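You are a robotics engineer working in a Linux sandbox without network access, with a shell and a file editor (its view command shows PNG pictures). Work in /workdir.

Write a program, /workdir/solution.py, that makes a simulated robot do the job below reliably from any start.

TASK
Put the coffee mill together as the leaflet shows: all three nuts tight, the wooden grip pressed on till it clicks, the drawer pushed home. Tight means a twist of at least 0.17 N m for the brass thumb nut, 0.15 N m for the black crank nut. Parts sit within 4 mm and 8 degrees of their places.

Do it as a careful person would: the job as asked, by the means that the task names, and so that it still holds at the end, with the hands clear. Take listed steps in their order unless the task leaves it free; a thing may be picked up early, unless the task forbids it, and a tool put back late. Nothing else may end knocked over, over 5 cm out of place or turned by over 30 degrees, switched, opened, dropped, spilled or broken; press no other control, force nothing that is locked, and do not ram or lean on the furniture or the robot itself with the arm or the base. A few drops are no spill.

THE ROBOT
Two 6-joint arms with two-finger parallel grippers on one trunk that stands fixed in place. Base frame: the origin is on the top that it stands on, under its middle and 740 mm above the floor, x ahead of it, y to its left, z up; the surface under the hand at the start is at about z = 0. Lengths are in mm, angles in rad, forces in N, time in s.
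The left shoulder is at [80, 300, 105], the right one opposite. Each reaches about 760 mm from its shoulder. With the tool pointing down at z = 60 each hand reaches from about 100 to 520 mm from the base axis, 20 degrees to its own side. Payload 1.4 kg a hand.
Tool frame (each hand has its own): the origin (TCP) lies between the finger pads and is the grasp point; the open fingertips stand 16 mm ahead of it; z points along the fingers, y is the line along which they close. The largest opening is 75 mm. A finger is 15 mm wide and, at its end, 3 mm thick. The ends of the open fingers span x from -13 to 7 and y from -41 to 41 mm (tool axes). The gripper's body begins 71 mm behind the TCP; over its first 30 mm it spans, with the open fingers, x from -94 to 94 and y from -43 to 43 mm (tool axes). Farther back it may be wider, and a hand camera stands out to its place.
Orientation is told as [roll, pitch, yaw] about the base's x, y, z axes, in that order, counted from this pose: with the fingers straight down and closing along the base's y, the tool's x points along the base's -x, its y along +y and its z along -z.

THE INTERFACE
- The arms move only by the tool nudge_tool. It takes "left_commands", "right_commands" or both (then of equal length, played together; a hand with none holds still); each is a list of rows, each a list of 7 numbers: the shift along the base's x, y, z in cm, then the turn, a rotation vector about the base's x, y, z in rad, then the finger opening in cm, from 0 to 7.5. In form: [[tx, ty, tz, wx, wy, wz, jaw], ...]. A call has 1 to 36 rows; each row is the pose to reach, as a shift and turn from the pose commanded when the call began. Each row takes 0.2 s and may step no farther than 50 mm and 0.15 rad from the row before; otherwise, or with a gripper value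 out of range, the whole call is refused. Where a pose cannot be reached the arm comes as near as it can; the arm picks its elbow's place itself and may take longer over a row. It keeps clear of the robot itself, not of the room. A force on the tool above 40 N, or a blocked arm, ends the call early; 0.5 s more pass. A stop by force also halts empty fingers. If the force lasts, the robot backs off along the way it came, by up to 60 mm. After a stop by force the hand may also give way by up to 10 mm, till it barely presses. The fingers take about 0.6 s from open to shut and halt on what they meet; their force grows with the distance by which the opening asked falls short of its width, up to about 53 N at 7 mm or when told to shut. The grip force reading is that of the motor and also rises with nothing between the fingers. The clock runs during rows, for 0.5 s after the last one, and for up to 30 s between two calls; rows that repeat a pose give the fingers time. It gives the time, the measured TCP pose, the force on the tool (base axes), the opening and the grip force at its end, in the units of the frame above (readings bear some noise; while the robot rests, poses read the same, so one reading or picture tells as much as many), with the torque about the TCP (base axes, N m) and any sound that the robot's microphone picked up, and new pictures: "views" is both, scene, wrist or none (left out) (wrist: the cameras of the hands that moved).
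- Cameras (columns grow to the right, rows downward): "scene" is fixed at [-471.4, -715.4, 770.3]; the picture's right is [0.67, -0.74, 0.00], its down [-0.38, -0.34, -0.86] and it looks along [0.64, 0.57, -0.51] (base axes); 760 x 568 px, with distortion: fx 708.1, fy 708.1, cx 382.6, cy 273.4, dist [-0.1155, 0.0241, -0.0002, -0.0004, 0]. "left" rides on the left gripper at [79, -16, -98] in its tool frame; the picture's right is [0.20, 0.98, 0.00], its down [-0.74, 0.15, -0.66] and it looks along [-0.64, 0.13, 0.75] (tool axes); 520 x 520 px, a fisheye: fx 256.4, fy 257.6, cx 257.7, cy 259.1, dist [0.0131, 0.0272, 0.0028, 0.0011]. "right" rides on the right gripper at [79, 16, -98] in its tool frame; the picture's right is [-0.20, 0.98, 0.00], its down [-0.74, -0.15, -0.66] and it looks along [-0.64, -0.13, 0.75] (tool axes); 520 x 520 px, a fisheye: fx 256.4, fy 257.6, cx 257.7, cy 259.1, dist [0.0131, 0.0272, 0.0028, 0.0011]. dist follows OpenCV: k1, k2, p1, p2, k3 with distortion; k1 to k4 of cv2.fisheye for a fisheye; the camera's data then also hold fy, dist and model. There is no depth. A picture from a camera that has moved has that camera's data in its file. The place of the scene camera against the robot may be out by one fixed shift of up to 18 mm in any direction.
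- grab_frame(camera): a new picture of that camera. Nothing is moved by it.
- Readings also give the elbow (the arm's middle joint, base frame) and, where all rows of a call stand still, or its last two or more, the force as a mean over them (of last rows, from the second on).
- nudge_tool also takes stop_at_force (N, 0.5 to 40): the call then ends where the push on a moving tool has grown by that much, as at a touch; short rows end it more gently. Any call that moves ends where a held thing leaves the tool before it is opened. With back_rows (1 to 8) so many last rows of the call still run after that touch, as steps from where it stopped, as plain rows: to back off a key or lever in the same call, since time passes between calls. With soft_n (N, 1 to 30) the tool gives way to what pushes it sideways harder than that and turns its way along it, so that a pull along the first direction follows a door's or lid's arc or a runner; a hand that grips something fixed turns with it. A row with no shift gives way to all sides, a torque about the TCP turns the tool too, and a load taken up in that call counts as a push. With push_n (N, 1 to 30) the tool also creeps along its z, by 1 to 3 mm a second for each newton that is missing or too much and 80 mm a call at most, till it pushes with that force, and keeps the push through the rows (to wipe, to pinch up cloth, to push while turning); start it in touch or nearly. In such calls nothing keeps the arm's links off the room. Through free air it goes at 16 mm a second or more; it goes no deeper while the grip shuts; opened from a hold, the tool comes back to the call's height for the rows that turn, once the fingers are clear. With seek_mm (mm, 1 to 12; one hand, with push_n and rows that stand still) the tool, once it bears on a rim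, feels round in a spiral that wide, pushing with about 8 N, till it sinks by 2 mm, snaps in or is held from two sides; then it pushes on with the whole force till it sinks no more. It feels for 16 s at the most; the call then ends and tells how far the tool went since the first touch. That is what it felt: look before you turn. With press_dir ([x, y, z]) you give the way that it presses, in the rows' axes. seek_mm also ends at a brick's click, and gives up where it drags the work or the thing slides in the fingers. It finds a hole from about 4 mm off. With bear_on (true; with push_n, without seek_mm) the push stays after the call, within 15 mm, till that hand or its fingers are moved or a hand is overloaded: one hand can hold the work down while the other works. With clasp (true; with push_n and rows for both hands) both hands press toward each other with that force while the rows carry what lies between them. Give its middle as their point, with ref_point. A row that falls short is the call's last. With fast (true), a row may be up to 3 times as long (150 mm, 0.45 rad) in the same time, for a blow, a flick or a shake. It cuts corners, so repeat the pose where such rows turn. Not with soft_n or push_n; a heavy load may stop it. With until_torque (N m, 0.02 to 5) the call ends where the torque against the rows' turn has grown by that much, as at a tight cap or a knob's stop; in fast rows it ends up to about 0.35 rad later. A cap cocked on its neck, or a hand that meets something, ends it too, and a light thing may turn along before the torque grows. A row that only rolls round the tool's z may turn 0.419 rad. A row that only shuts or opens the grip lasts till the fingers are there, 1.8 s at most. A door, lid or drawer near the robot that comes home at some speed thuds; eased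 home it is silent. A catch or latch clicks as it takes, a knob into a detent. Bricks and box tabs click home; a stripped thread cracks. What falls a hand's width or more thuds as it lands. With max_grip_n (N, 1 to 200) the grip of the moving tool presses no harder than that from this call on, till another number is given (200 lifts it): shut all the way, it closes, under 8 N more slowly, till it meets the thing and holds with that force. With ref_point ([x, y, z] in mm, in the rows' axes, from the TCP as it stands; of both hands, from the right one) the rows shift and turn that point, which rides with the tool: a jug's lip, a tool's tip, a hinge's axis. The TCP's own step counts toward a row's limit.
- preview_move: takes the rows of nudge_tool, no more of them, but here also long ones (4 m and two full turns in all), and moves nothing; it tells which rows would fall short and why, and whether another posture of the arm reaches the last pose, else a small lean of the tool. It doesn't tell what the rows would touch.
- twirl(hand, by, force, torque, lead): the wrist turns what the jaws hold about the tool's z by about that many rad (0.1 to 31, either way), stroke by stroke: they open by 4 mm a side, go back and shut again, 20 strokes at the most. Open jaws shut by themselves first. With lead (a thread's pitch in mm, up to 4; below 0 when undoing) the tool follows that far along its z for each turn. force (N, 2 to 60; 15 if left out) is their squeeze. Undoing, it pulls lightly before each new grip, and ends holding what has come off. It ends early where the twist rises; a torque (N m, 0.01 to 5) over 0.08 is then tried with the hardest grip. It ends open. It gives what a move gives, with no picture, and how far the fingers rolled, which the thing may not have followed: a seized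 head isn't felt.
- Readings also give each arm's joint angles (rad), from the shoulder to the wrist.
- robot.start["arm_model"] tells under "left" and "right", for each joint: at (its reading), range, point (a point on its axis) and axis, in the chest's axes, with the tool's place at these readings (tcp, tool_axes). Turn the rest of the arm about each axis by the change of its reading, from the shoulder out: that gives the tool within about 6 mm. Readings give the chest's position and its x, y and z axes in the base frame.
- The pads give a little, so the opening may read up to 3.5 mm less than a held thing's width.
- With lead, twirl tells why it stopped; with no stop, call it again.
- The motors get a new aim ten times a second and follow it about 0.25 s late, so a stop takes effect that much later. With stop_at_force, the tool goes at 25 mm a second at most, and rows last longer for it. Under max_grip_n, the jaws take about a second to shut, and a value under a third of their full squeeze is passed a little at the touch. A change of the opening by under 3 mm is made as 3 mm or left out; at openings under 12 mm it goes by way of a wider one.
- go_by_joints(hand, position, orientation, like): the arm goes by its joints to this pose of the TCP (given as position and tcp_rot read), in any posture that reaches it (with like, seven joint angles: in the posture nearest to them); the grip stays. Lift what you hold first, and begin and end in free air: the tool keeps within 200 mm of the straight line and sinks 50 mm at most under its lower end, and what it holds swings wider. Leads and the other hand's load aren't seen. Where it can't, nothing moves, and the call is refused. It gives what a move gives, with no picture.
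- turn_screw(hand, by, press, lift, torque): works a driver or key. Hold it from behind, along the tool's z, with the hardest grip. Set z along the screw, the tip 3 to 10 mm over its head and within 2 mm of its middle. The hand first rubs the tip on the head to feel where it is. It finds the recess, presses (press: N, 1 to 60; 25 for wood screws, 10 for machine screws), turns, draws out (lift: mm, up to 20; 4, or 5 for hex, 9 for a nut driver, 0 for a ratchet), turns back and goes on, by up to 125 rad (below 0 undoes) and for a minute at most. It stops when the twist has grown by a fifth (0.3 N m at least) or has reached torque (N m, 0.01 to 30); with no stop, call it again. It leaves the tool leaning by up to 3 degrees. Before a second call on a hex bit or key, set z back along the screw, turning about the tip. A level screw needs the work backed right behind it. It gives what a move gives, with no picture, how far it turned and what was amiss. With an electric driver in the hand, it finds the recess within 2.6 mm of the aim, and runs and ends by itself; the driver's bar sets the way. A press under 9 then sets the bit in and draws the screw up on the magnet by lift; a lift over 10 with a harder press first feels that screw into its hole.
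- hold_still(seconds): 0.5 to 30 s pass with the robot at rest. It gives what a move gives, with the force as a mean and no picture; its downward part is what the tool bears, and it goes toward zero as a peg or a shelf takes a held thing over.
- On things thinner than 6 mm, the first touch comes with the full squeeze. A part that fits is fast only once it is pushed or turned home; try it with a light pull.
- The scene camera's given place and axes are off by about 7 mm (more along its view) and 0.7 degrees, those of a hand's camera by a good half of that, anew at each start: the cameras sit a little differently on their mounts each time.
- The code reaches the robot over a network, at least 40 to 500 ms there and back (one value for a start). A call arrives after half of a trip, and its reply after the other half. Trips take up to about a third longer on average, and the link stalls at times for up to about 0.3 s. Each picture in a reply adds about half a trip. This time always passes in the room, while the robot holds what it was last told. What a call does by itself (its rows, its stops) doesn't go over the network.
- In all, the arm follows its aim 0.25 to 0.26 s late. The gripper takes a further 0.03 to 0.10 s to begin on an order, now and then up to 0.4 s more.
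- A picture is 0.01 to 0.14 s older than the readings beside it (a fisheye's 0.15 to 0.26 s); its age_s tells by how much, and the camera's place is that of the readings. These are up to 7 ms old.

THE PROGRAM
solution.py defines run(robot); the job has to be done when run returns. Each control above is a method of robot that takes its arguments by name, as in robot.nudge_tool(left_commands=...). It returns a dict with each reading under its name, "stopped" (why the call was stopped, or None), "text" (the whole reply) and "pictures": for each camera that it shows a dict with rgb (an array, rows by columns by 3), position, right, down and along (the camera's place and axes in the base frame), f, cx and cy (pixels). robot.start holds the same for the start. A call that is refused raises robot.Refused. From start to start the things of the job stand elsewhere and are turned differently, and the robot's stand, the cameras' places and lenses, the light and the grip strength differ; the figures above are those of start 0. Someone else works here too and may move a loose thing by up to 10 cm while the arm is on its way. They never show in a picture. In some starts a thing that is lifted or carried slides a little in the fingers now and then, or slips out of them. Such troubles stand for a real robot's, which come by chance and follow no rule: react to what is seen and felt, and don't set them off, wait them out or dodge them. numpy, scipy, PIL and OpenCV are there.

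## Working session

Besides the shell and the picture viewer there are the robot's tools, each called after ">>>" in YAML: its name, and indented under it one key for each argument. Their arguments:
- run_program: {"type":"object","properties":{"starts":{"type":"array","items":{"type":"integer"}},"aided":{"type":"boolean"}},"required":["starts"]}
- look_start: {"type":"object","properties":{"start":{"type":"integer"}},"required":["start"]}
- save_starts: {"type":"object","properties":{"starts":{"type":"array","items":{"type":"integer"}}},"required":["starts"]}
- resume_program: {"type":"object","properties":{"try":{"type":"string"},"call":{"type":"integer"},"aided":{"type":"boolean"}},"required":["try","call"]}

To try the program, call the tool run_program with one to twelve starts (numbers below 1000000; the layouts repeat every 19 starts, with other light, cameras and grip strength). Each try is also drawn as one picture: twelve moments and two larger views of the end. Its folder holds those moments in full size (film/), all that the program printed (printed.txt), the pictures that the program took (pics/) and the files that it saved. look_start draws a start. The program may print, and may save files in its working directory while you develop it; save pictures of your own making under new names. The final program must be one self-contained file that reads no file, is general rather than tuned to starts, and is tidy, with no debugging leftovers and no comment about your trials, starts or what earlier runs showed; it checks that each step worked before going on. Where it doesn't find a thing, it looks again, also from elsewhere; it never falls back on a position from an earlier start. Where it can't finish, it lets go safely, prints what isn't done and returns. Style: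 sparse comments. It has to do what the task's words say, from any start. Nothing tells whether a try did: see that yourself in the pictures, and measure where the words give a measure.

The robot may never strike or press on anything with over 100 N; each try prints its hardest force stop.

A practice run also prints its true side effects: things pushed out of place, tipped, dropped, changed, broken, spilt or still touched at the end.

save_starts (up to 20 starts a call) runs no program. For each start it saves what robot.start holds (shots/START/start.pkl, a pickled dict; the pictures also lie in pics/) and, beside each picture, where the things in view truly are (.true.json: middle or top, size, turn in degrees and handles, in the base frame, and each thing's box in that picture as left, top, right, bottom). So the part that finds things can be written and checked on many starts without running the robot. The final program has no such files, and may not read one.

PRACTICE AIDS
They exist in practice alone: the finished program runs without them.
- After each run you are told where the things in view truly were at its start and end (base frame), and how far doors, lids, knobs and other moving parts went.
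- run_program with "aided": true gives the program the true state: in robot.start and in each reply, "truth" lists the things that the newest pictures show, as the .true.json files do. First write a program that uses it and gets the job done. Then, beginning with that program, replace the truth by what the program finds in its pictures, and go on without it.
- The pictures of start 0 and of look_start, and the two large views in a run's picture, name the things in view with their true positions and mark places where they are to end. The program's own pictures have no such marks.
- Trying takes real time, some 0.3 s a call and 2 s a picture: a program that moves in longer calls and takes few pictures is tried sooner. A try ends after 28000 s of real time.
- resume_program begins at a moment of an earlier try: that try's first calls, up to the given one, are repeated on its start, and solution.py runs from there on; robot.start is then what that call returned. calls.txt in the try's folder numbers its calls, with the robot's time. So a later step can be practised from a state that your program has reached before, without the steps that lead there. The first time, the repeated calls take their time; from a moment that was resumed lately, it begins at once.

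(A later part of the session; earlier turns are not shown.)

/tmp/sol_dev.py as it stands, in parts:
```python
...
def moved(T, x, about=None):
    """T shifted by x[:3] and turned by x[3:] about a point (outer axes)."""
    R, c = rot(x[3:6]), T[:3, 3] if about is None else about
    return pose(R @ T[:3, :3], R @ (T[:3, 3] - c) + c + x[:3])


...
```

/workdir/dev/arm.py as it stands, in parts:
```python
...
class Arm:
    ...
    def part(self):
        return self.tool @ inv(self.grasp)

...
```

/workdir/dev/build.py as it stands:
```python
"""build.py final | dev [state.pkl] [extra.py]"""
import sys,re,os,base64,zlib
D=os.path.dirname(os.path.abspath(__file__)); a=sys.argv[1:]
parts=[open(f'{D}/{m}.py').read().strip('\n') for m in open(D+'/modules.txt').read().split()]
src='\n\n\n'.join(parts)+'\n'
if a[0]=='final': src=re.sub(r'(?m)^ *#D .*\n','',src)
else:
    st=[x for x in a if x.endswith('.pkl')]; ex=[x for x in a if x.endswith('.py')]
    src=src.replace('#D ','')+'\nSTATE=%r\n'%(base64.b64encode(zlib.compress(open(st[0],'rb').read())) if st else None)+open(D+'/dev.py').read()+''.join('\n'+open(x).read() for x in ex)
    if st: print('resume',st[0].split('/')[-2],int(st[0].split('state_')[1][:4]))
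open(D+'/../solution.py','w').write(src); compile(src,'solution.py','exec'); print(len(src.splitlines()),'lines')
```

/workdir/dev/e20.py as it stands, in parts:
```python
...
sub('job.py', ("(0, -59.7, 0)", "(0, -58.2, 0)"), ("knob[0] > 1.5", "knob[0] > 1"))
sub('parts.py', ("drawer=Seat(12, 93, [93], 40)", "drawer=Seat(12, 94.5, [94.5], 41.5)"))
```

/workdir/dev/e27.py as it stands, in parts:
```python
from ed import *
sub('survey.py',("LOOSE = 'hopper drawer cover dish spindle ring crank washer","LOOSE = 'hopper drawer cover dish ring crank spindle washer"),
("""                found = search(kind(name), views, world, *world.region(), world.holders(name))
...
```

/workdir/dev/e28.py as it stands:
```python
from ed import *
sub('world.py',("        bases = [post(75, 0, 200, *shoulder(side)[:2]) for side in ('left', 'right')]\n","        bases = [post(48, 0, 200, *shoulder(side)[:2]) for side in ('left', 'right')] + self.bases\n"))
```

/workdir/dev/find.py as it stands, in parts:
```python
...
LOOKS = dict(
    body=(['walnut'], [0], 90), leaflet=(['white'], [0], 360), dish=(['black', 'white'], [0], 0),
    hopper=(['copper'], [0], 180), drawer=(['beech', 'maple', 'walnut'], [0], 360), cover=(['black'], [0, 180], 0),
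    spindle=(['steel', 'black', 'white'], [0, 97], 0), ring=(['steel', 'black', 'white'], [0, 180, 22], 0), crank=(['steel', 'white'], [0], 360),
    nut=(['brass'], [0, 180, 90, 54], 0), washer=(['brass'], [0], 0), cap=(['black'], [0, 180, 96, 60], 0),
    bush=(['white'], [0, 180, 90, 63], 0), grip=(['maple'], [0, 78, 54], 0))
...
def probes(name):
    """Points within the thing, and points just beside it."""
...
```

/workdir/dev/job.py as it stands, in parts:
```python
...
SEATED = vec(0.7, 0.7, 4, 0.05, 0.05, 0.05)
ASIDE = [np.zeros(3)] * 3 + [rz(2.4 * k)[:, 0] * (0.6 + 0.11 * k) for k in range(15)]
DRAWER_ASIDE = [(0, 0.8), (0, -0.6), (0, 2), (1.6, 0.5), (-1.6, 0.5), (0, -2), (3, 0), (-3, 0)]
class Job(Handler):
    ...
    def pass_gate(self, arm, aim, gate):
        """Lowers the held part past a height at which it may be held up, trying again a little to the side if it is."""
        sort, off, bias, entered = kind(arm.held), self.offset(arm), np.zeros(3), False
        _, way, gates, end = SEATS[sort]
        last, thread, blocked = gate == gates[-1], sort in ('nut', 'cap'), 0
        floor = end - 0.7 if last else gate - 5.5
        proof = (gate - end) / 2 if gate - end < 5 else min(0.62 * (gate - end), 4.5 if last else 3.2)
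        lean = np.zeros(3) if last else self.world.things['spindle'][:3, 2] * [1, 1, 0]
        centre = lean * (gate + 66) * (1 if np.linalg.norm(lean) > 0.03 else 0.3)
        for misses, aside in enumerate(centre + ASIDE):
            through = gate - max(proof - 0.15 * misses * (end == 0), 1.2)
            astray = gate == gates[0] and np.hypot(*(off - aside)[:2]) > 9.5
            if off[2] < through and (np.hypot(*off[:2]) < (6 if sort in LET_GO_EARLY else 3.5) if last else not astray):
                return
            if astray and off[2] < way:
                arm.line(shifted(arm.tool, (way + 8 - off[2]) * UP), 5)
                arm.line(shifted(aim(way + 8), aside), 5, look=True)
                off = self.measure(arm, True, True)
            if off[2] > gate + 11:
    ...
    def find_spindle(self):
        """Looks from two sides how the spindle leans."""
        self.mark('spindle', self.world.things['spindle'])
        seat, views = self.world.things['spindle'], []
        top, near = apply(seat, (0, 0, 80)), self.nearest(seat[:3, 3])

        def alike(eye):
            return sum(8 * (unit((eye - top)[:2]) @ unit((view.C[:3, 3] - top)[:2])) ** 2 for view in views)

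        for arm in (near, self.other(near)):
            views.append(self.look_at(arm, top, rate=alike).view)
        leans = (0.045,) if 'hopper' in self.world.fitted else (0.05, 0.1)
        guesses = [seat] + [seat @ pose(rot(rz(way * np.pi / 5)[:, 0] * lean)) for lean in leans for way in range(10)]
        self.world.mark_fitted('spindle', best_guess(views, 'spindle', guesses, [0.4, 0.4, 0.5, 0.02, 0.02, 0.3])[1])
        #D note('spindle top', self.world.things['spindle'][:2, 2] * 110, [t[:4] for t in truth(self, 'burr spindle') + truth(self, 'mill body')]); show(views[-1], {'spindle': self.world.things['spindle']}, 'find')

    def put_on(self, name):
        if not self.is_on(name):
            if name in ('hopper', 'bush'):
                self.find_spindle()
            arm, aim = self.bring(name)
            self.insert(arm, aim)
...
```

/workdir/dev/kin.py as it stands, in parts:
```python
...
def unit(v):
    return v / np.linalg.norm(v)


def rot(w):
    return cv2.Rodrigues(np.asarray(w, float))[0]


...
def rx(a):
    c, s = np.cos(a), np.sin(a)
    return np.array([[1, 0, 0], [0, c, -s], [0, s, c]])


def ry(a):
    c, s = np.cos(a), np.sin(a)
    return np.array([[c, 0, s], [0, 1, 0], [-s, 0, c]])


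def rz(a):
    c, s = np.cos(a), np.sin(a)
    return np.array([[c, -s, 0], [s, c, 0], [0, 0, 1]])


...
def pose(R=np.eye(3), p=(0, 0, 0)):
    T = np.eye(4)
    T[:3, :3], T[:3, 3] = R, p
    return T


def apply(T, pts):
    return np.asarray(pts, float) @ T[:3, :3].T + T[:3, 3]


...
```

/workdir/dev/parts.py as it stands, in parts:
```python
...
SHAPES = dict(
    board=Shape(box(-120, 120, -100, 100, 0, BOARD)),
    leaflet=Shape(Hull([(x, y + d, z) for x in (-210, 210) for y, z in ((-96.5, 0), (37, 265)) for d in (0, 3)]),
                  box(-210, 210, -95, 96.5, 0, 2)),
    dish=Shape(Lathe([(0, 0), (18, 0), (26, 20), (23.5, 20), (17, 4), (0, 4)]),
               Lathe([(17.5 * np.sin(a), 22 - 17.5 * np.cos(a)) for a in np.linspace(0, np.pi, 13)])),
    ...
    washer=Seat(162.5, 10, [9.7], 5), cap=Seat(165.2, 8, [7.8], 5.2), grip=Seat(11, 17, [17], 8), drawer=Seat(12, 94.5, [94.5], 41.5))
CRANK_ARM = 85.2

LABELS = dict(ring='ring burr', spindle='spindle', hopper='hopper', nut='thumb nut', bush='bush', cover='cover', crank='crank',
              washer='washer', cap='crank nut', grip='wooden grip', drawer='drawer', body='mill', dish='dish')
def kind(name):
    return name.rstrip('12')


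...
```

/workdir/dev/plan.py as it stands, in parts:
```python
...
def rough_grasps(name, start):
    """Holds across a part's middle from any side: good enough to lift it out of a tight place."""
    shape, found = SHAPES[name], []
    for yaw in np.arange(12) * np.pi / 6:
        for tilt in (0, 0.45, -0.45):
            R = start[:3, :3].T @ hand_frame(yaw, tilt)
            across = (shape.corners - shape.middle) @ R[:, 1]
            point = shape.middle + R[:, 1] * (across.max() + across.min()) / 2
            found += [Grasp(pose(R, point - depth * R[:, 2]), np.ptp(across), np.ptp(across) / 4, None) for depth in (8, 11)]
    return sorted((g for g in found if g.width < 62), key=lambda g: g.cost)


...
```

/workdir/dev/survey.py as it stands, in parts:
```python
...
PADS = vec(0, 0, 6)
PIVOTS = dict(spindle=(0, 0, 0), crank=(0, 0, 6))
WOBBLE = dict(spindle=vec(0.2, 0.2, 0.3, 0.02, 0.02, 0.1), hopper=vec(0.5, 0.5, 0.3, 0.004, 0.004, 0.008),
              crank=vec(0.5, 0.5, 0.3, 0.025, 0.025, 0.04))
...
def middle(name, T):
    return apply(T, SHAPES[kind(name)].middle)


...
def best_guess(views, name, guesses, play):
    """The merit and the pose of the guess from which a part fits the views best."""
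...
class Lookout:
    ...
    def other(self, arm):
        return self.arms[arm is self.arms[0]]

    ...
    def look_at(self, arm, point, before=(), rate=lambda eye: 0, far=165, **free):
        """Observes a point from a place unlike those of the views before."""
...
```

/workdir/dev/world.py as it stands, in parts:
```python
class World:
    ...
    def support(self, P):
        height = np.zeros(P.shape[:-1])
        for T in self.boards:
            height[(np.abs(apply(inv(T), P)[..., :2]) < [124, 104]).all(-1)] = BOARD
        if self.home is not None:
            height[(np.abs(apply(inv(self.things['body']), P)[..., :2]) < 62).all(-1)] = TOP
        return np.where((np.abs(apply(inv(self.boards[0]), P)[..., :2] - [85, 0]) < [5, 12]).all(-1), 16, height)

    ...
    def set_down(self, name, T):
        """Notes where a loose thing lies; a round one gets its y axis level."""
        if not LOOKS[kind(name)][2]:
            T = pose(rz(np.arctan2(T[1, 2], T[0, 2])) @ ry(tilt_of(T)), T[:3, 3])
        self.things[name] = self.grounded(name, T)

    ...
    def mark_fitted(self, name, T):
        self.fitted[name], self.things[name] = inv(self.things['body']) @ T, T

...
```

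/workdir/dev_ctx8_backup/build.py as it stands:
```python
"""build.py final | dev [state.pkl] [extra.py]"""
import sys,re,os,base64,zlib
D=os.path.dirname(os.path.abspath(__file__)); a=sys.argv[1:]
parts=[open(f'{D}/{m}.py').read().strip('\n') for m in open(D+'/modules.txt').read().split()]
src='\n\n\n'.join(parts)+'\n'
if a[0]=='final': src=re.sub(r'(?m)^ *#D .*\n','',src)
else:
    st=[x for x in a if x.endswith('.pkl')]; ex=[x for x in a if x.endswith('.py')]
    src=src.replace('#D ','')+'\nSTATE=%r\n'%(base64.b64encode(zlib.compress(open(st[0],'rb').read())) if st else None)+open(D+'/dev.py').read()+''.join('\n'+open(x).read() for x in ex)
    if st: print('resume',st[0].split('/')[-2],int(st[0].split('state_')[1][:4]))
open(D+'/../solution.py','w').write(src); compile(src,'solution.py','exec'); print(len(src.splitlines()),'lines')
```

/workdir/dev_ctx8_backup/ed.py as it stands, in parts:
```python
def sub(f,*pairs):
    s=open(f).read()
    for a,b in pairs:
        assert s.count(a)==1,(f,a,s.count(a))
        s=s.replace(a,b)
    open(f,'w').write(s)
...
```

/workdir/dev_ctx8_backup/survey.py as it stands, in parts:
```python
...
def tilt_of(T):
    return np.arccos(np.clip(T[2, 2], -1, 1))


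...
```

View /tmp/a.png

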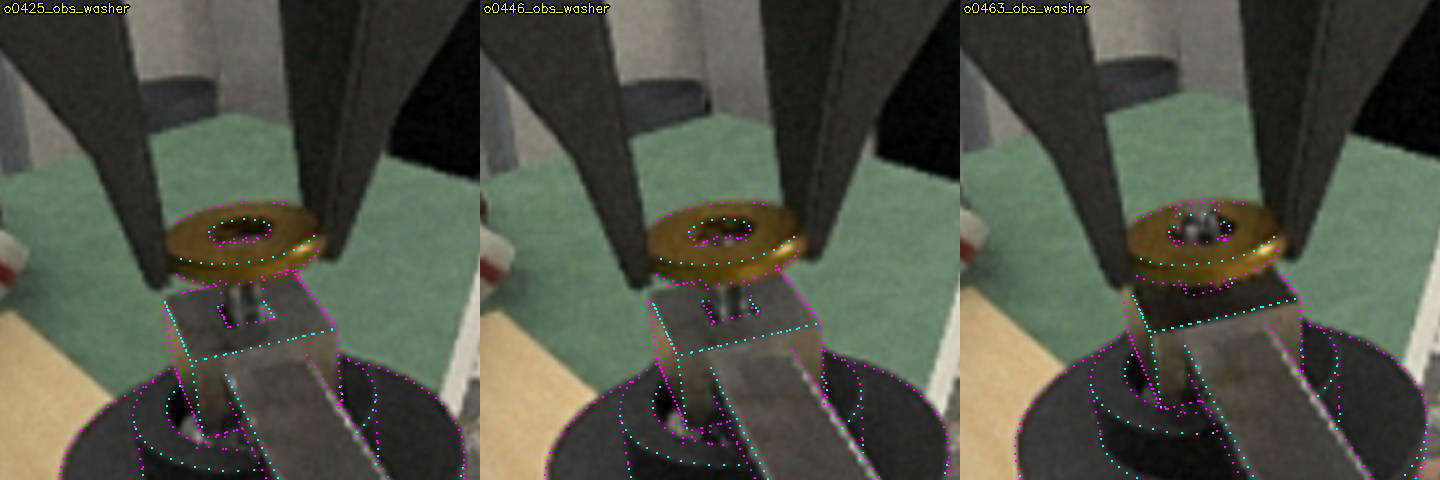

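```bash
cd /workdir/dev; ./lg 051_start165 200 37 100 | grep -v "checkpoint\| obs \|HELD\|peck\|sink" | cut -c1-200 | head -40; echo; ./lg 051_start164 200 325 345 | grep -v "checkpoint\| obs " | cut -c1-170 | head -30; echo; ./lg 051_start168 200 630 650 | grep -v "checkpoint\| obs " | cut -c1-170 | head -30; echo;  ./lg 051_start180 200 520 540 | grep -v "checkpoint\| obs " | cut -c1-170 | head -30
```

```text
[37] check ring 0.56 [-0.52 0.81 0.47] 0.22 [([320 125 92] [84 100] -3 0)]
[37] ===== 2 spindle
[39] locate spindle [(0 0.40 2.11 2.11)] [([280 345 64] [8 119] -90 0)]
[39] plan spindle left 1.53 19.52 20 [-1.81 0. 71.6 ]
[43] gripped spindle 8.70 9.80 [ 1.16 -0.83 -1.56][-0.2 -0.2 -0.3]
[43] in hand [ 4.29 -0.14 -1.89][0.3 0.4 0.6] 0.35
[49] locate spindle [(97 0.59 3.58 3.58)] [([284 243 16] [-8 41] -26 98)]
[49] shift spindle 94.92 -> left [150. 102.01 0. ] -95 13.66 0.08 0.08 94.92
[53] gripped spindle 8.90 9.80 [ 1. -0.8 -1.08][-0.6 0.1 0.4]
[53] in hand [ 1.04 -0.1 -3.34][ 0.1 -2.3 0.1] 0.18
[59] locate spindle NOT SEEN 0.35
[60] locate spindle NOT SEEN 0.27
[61] locate spindle NOT SEEN 0.33
[82] locate spindle [(97 0.46 3.04 3.04)] [([208 198 10] [-11 31] -45 97)]
[82] TROUBLE the spindle lies where it cannot be taken
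[85] locate spindle [(97 0.50 3.23 3.23)] [([208 198 10] [-11 31] -45 97)]
[85] plan spindle right 6.45 48.70 50 [ 5.16 0. 74.29]
[88] guesses spindle [0.98 0.4 0.26][11. 6.1 2.4]
[94] gripped spindle 8.70 9.80 [ 2.09 -0.4 1.75][ 0.4 -0.3 -0.7]
[94] in hand [ 0.87 3.1 -0.25][-1.4 -2.3 -2. ] -0.25
[96] at mill 0.67
[97] watch left [-142.31 93.91 44.51] [-0.27 0.1 -0.96]
[97] cross [0.34 0.38] [ 6.87 -2.31 1.77][0.9 4.3 1.5] -2.63
[99] at [-1.18 1.43 16.54] 0.73 [2.40 1 0.60] [([321 126 135] [79 191] -139 2)]

[327] gripped crank 19.40 20 [ 0.06 -0.22 -1.99][-0.2 0.3 0. ]
[327] in hand [-0.87 -0.19 -1.02][ 0.5 0.5 -0.5] 0.12
[329] at mill 0.68
[330] watch right [ 23.07 -215.64 -1.76] [ 0.9 0.08 -0.42]
[330] cross [0.39 0.59] [-0.14 0.05 0.22][-0.4 -0.4 0.1] 0.26
[331] at [-1.11 2.09 26.29] 0.37 [2.10 -1.10 1.10] [([312 172 191] [177 206] -5 0)]
[332] peck 22 [0. 0.] [-1.03 0.31 21.44] None
[333] sink 21.44 20.98 None
[334] at [-0.59 -0.89 21.58] 1.45 [-1.80 0.90 9.90] [([312 170 188] [172 204] -5 2)]
[334] HELD UP
[335] peck 22 [0. 0.] [-0.61 0.16 18.34] None
[336] sink 18.34 14.28 None
[337] sink 14.28 9.01 None
[338] at [-0.27 -1.11 8.69] 0 [2 -1.70 2.90] [([313 169 174] [160 189] -5 0)]
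[340] swung 9.04
[342] sink 9.25 8.73 None
[343] at [-0.31 -1.97 8.65] 1.15 [0.80 0.50 13] [([260 133 175] [160 190] -106 1)]
[343] TROUBLE the crank does not drop onto the spindle's square

[630] at [-1.41 0.35 96.7 ] 0.11 [-0.20 1.80 -0.90] [([139 121 36] [12 60] -89 1)]
[630] back [-1.22 -2.2 0.5 ]
[631] at [-2.06 3.1 97.91] 0.34 [0 0.30 -2.40] [([138 122 38] [13 62] -89 1)]
[631] back [-2.54 -3.41 2.63]
[632] at [-2.26 0.38 97.45] 0.29 [0.90 -2.30 -0.40] [([138 121 35] [11 59] -90 1)]
[632] back [-2.39 -2.95 0.64]
[633] at [-0.67 -0.34 96.9 ] 0.26 [0.20 1 -1.80] [([139 120 35] [10 59] -90 1)]
[633] back [ 0.03 -2.41 -0.06]
[634] at [-0.85 0.45 84.54] 0.24 [-1.10 1.80 -0.90] [([151 120 36] [12 60] -90 1)]
[635] at [-0.87 0.54 67.83] 0.56 [-1.60 1.70 -1.10] [([168 121 35] [12 59] -90 0)]
[636] at [-0.42 -0.18 41.7 ] 0.22 [-0.90 2.30 -1.10] [([194 120 36] [11 60] -90 1)]
[640] guesses drawer [7.51 7.46 5.67 3.56 3.23 2.49]
[640] drawer 7.51 [-0.25 -2.26 41.01] [([193 121 35] [7 63] -90 5) ([260 120 49] [0 97] -90 0)]
[640] push right 55.07 -0.79 [-41.01 0.11 0. ]
[641] TROUBLE the left arm was stopped on its way: out of reach
[644] guesses drawer [7.91 7.91 4.7 3.77 3.27 3.17]
[644] drawer 7.91 [-0.34 -2.22 40.97] [([193 121 35] [7 63] -90 5) ([260 120 49] [0 97] -90 0)]
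[644] push right 55.07 -0.79 [-40.97 0.14 0. ]
[647] restart 0.40 [0.4 0.4 0.4 0.4 0.4 0.27 0.4 ]
[647] at mill 0.40
[649] pushed 3.50 [ 2.61 0.43 -2.29][ 0.2 -0.2 -0.4] [-6 4.80 -1] None

[521] cross [0.33 0.54] [-0.09 0.04 0.29][0. 0.1 0. ] 0.29
[521] at [-0.81 1.07 6. ] 0.39 [0.70 -1.80 0.50] [([207 124 184] [171 196] -164 1)]
[523] first stroke 1.80 None [ 1.11 -0.3 6.05] [-2.60 0 -1.70]
[526] check cap 0.69 [-0.39 0.32 -0.34] 0.30 [([208 124 183] [171 195] 93 0)]
[527] guesses crank [3.43 1.38 0.24][ 4.9 -5.4 -11. ]
[527] turn crank 166.39
[530] restart 0.16 [0.22 0.11 0.16 0.15 0.15 0.48 0.48]
[530] at mill 0.48
[531] TROUBLE the right hand was stopped: out of reach
[534] check cap 0.62 [-0.56 1.39 2.87] 2.96 [([208 124 183] [171 195] 93 0)]
[535] guesses crank [3.4 1.22 0.41][-39. -40.6 -41.1]
[535] turn crank 166.33
[537] restart 0.37 [0.43 0.11 0.12 0.11 0.16 0.33 0.37]
[537] at mill 0.43
```

```bash
cd /workdir/dev; cat > e29.py <<'E'
from ed import *
sub('world.py',('''        """Notes where a loose thing lies; a round one gets its y axis level."""
        if not LOOKS[kind(name)][2]:
            T = pose(rz(np.arctan2(T[1, 2], T[0, 2])) @ ry(tilt_of(T)), T[:3, 3])
''','''        """Notes where a loose thing lies; a round one gets its y axis level, and so does the crank on even ground."""
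        if not LOOKS[kind(name)][2]:
            T = pose(rz(np.arctan2(T[1, 2], T[0, 2])) @ ry(tilt_of(T)), T[:3, 3])
        elif name == 'crank' and np.ptp(self.support(apply(T, SHAPES[name].corners))) == 0:
            T = moved(T, np.r_[0, 0, 0, -T[2, 1] * T[:3, 0]], apply(T, PIVOTS[name]))
'''))
sub('survey.py',('PIVOTS = dict(spindle=(0, 0, 0), crank=(0, 0, 6))\n',''))
sub('parts.py',('CRANK_ARM = 85.2\n','CRANK_ARM = 85.2\nPIVOTS = dict(spindle=(0, 0, 0), crank=(0, 0, 6))\n'))
sub('plan.py',('''    shape, found = SHAPES[name], []
    for yaw in np.arange(12) * np.pi / 6:''','''    shape, centre, found = SHAPES[name], probes(name)[0].mean(0), []
    for yaw in np.arange(12) * np.pi / 6:'''),
('''            across = (shape.corners - shape.middle) @ R[:, 1]
            point = shape.middle + R''','''            across = (shape.corners - centre) @ R[:, 1]
            point = centre + R'''))
sub('job.py',('''        """Looks from two sides how the spindle leans."""''','''        """Looks from two sides, or from more if it hardly shows, how the spindle leans."""'''),
('''        for arm in (near, self.other(near)):
            views.append(self.look_at(arm, top, rate=alike).view)
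        leans = (0.045,) if 'hopper' in self.world.fitted else (0.05, 0.1)
        guesses = [seat] + [seat @ pose(rot(rz(way * np.pi / 5)[:, 0] * lean)) for lean in leans for way in range(10)]
        self.world.mark_fitted('spindle', best_guess(views, 'spindle', guesses, [0.4, 0.4, 0.5, 0.02, 0.02, 0.3])[1])
''','''        leans = (0.045,) if 'hopper' in self.world.fitted else (0.05, 0.1)
        guesses = [seat] + [seat @ pose(rot(rz(way * np.pi / 5)[:, 0] * lean)) for lean in leans for way in range(10)]
        for _ in range(2):
            for arm in (near, self.other(near)):
                views.append(self.look_at(arm, top, views, alike).view)
            merit, T = best_guess(views, 'spindle', guesses, [0.4, 0.4, 0.5, 0.02, 0.02, 0.3])
            if merit > 0.6:
                break
        self.world.mark_fitted('spindle', T)
'''),
("for view in views)\n\n        leans","for view in views[-1:])\n\n        leans"),
('''        for misses, aside in enumerate(centre + ASIDE):
''','''        unsure = unit((arm.part[:3, 3] - apply(arm.tool, arm.mount[:3, 3])) * [1, 1, 0]) * (not self.watched)
        for misses, aside in enumerate(centre + ASIDE + np.outer(ASIDE @ unsure, unsure)):
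'''),
("ASIDE = [np.zeros(3)] * 3 + [rz(2.4 * k)[:, 0] * (0.6 + 0.11 * k) for k in range(15)]","ASIDE = np.array([np.zeros(3)] * 3 + [rz(2.4 * k)[:, 0] * (0.6 + 0.11 * k) for k in range(15)])"))
E
python e29.py; cat > /tmp/t.py <<'E'
from off import *
T=pose(rz(0.7)@ry(0.05)@rx(0.28),(300,-85,9)); U=moved(T,np.r_[0,0,0,-T[2,1]*T[:3,0]],apply(T,PIVOTS['crank'])); print(U[2],T[2])
for n in ('crank','spindle','drawer','hopper','grip','cap','cover','ring','nut'): print(n,probes(n)[0].mean(0).round(1),SHAPES[n].middle.round(1))
E
./py /tmp/t.py; cat ../runs/0{48,51}_start*/calls.txt | head -3; head -3 ../runs/051_start170/trace.txt | cut -c1-400; grep -h -o "heard.*" ../runs/0{48,51}_start*/trace.txt | sort | uniq -c | sort -rn | head
```

```text
[-0.05  0.    1.    8.77] [-0.05  0.28  0.96  9.  ]
crank [29.1  0.6  7.5] [42.1  0.  14.1]
spindle [-0.7  1.  38.3] [ 0.   0.  55.1]
drawer [-1.  30.4 17.7] [ 0.  34.4 22.9]
hopper [ 2.6  0.8 20. ] [ 0.  0. 26.]
grip [-1.3  0.5 20.7] [ 0.   0.  17.9]
cap [-1.3 -0.1 14.5] [ 0.   0.  11.8]
cover [-3.4 -1.4  3.7] [0.  0.  6.3]
ring [-2.3  0.7  6.9] [0. 0. 8.]
nut [-1.6 -0.6 11. ] [0.  0.  9.2]
1 1.2 s nudge_tool
2 2.4 s nudge_tool
3 5.0 s nudge_tool
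1 nudge_tool right (3, [-3.0, 0.0, 7.0, 0.0, -0.24, 0.0, 7.5]) {'views': 'none'} [366.1, -298.1, 200.5] [1.9, 0.3, 1.8] [-0.03, -0.04, 0.0] 75.0 None {}
2 nudge_tool left (3, [-3.0, 0.0, 7.0, 0.0, -0.24, 0.0, 7.5]) {'views': 'none'} [365.4, 296.8, 200.1] [1.9, -0.2, 0.9] [0.0, 0.04, -0.03] 75.0 None {}
3 nudge_tool left (10, [-9.89, 19.88, 6.6, 0.18, -0.39, 0.73, 7.5]) {'views': 'none'} [268.8, 494.7, 264.9] [-0.9, -0.4, -0.5] [-0.06, 0.0, -0.02] 75.0 None {}
     19 heard': 'snap'}
      2 heard': 'thud', 'stopped in row 6 (left hand)': 'the held thing left the tool; the commanded pose is now the measured one'}
```

```bash
cd /workdir/dev; for d in ../runs/048_start* ../runs/051_start*; do echo "$(basename $d) $(grep -h "turn [0-9]* True stop" $d/log.txt | awk '{print $3":"$12}' | tr '\n' ' ') | $(grep -h " press " $d/log.txt | tail -1 | sed 's/.*press \([0-9]*\).*\] \([a-zA-Z ]*\) [0-9.]*$/\1 \2/')"; done; cat dev.py | head -60
```

```text
048_start152 14:torque 15:torque 13:torque 14:torque 25:torque 26:torque  | 18 snap
048_start153 13:torque 14:torque 15:torque 16:torque 19:torque 22:torque 23:torque  | 18 snap
048_start154 14:torque 15:torque 13:torque 14:torque 19:torque 20:torque  | 18 snap
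048_start155 14:torque 15:torque 13:torque 14:torque 20:torque 21:torque  | 18 snap
048_start156 13:torque 14:torque 14:torque 15:torque 20:torque 21:torque  | 18 snap
048_start157 18:torque 19:torque 17:torque 18:torque 29:torque 30:torque  | 18 snap
048_start158 13:torque 14:torque 13:torque 14:torque 29:torque 30:torque  | 18 snap
048_start159 15:torque 16:torque 14:torque 15:torque 21:torque 22:torque  | 18 snap
048_start160 13:torque 14:torque 13:torque 14:torque 19:torque 20:torque  | 18 snap
048_start161 13:torque 14:torque 31:torque 32:torque 19:torque 20:torque  | 18 snap
051_start162 25:torque 26:torque 13:torque 14:torque 20:torque 21:torque  | 15 snap
051_start163 14:torque 15:torque 23:torque 24:torque 19:torque 20:torque  | 15 snap
051_start164 15:torque 16:torque 15:torque 16:torque 23:torque 24:torque  | 18 snap
051_start165 16:torque 17:torque 14:torque 15:torque 26:torque 27:torque  | 18 snap
051_start166 14:torque 15:torque 13:torque 14:torque 19:torque 20:torque  | 
051_start167 14:torque 15:torque 23:torque 24:torque 19:torque 20:torque  | 18 snap
051_start168 13:torque 14:torque 13:torque 14:torque 23:torque 24:torque  | 18 snap
051_start169 18:torque 19:torque 13:torque 14:torque 19:torque 20:torque  | 15 snap
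051_start170 15:torque 16:torque 15:torque 16:torque 19:torque 20:torque  | 18 snap
051_start180 13:torque 14:torque 30:torque 31:torque 19:torque 20:torque  | 18 snap
import pickle, base64, time, traceback, zlib
np.set_printoptions(precision=2, suppress=True, linewidth=200)
_calls = [0]; _shown = [0]; _log = open('log.txt', 'w'); _truth = {}
def _fmt(a):
    if isinstance(a, list): return '[' + ' '.join(map(_fmt, a)) + ']'
    if isinstance(a, (float, np.floating)): return '%.2f' % a
    if isinstance(a, tuple): return '(' + ' '.join(map(_fmt, a)) + ')'
    if isinstance(a, np.ndarray) and a.shape == (6,) and a.dtype == float and np.abs(a[3:]).max() < 3.2: return '%s%s' % (a[:3], np.degrees(a[3:]).round(1))
    return str(a)
def note(*a):
    print('[%d]' % _calls[0], *map(_fmt, a), file=_log, flush=True)
_USUAL = {'stopped', 'pictures', 'truth', 'text', 'clock', 'chest position', 'chest axes'} | {a + '_' + b for a in ('left', 'right') for b in ('position', 'tcp_rot', 'contact_force', 'torque', 'finger_gap', 'gripper_force', 'joint angles', 'elbow')}
class Spy:
    def __init__(s, robot): s.robot, s.start, s.Refused = robot, robot.start, robot.Refused; s.f = open('trace.txt', 'w')
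    def __getattr__(s, name):
        def call(**kw):
            _calls[0] += 1
            r = getattr(s.robot, name)(**kw)
            side = kw.get('hand') or ('left' if 'left_commands' in kw else 'right')
            rows = kw.get(side + '_commands')
            print(_calls[0], name, side, rows and (len(rows), np.round(rows[-1], 2).tolist()), {k: v for k, v in kw.items() if 'commands' not in k},
                  *(r.get(side + '_' + k) for k in ('position', 'contact_force', 'torque', 'finger_gap')), r.get('stopped'),
                  {k: v for k, v in r.items() if k not in _USUAL and 'mean' not in k and 'joints allow' not in k}, file=s.f, flush=True)
            s.last = r
            return r
        return call
def show(view, things, tag, centre=None, half=None, size=480):
    Ts = [(SHAPES[kind(n)], inv(view.C) @ T) for n, T in things.items()]
    name = list(things)[-1]
    if centre is None: centre, half = middle(name, things[name]), SHAPES[kind(name)].radius + 22
    c = view.pixels(centre); k = -size / 2 / (half * view.lens.f[0] / np.linalg.norm(centre - view.C[:3, 3]))
    A = np.array([[k, 0, size / 2 - k * c[0]], [0, k, size / 2 - k * c[1]]])
    im = cv2.warpAffine(view.rgb[..., ::-1].astype(np.uint8), A, (size, size), flags=cv2.INTER_CUBIC)
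    for s, T in Ts:
        l = view.outline(s, T, Ts)
        for (u, v), kd in zip(l.uv @ A[:, :2].T + A[:, 2], l.kind):
            if 0 <= u < size - 1 and 0 <= v < size - 1: im[int(v):int(v) + 2, int(u):int(u) + 2] = (255, 0, 255) if kd == 2 else (255, 255, 0)
    cv2.imwrite('o%04d_%s_%s.png' % (_calls[0], tag, name), im)
    pickle.dump((view.arm.side, view.q, view.gap, view.C, view.arm.mount, things, view.arm.held), open('o%04d_%s.pkl' % (_calls[0], tag), 'wb'))
def _strip(d, *no): return {k: v for k, v in d.items() if k not in no}
def checkpoint(job, tag):
    state = (_calls[0], _strip(vars(job), 'robot', 'readings', 'arms', 'world'), [_strip(vars(a), 'robot', 'readings', 'reply', 'seen', 'neighbours') for a in job.arms], job.world and vars(job.world), _strip(job.readings, 'pictures'))
    open('state_%04d_%s.pkl' % (_calls[0], tag), 'wb').write(pickle.dumps(state)); note('---- checkpoint', tag); pickle.dump(_moves, open('moves.pkl', 'wb'))
_job = []; _troubles = []; _moves = []
def resumed(job):
    _job.append(job)
    job.robot = Spy(job.robot)
    for a in job.arms: a.robot = job.robot
    if STATE:
        _calls[0], own, arms, world, _ = pickle.loads(zlib.decompress(base64.b64decode(STATE)))
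        vars(job).update(own); job.world = World(world['boards']); vars(job.world).update(world)
        for a, d in zip(job.arms, arms): vars(a).update(_strip(d, 'palm', 'reply')); a.table = a.table if a.table[0] < 1 else vec(a.table[0] - a.table[1], a.table[2] - a.table[1], a.table[1])
    return job
_run = run
def run(robot):
    try: _run(robot); print(_calls[0], 'calls;', _troubles); checkpoint(_job[0], 'end')
    except Exception:
        note(traceback.format_exc()); checkpoint(_job[0], 'crash'); print(''.join(traceback.format_exc().splitlines(True)[-6:]))
def truth(job, word):
    return [(t['centre'], t['foot_top_z'], t['yaw'], t['tilt'], {k: v for k, v in t.items() if k not in ('name', 'centre', 'foot_top_z', 'yaw', 'tilt', 'size', 'box')}) for t in job.robot.last.get('truth', []) if word in t['name']]
```

```bash
cd /workdir/dev; timeout 500 ./py smoke.py 18 2>&1 | tail -8; python build.py dev
```

```text
put_on ring ok 13 5s; put_on spindle ok 28 5s; put_on hopper ok 52 4s; screw_on_nut nut1 ok 86 8s; screw_on_nut nut2 ok 145 15s; put_on bush ok 167 6s; put_on cover ok 183 4s; put_on_crank ok 205 5s; put_on washer ok 218 2s; screw_on_cap ok 266 10s; press_on_grip ok 302 12s; point_crank ok 309 1s; close_drawer ok 334 8s; withdraw ok 336 0s; 
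2914 lines
```

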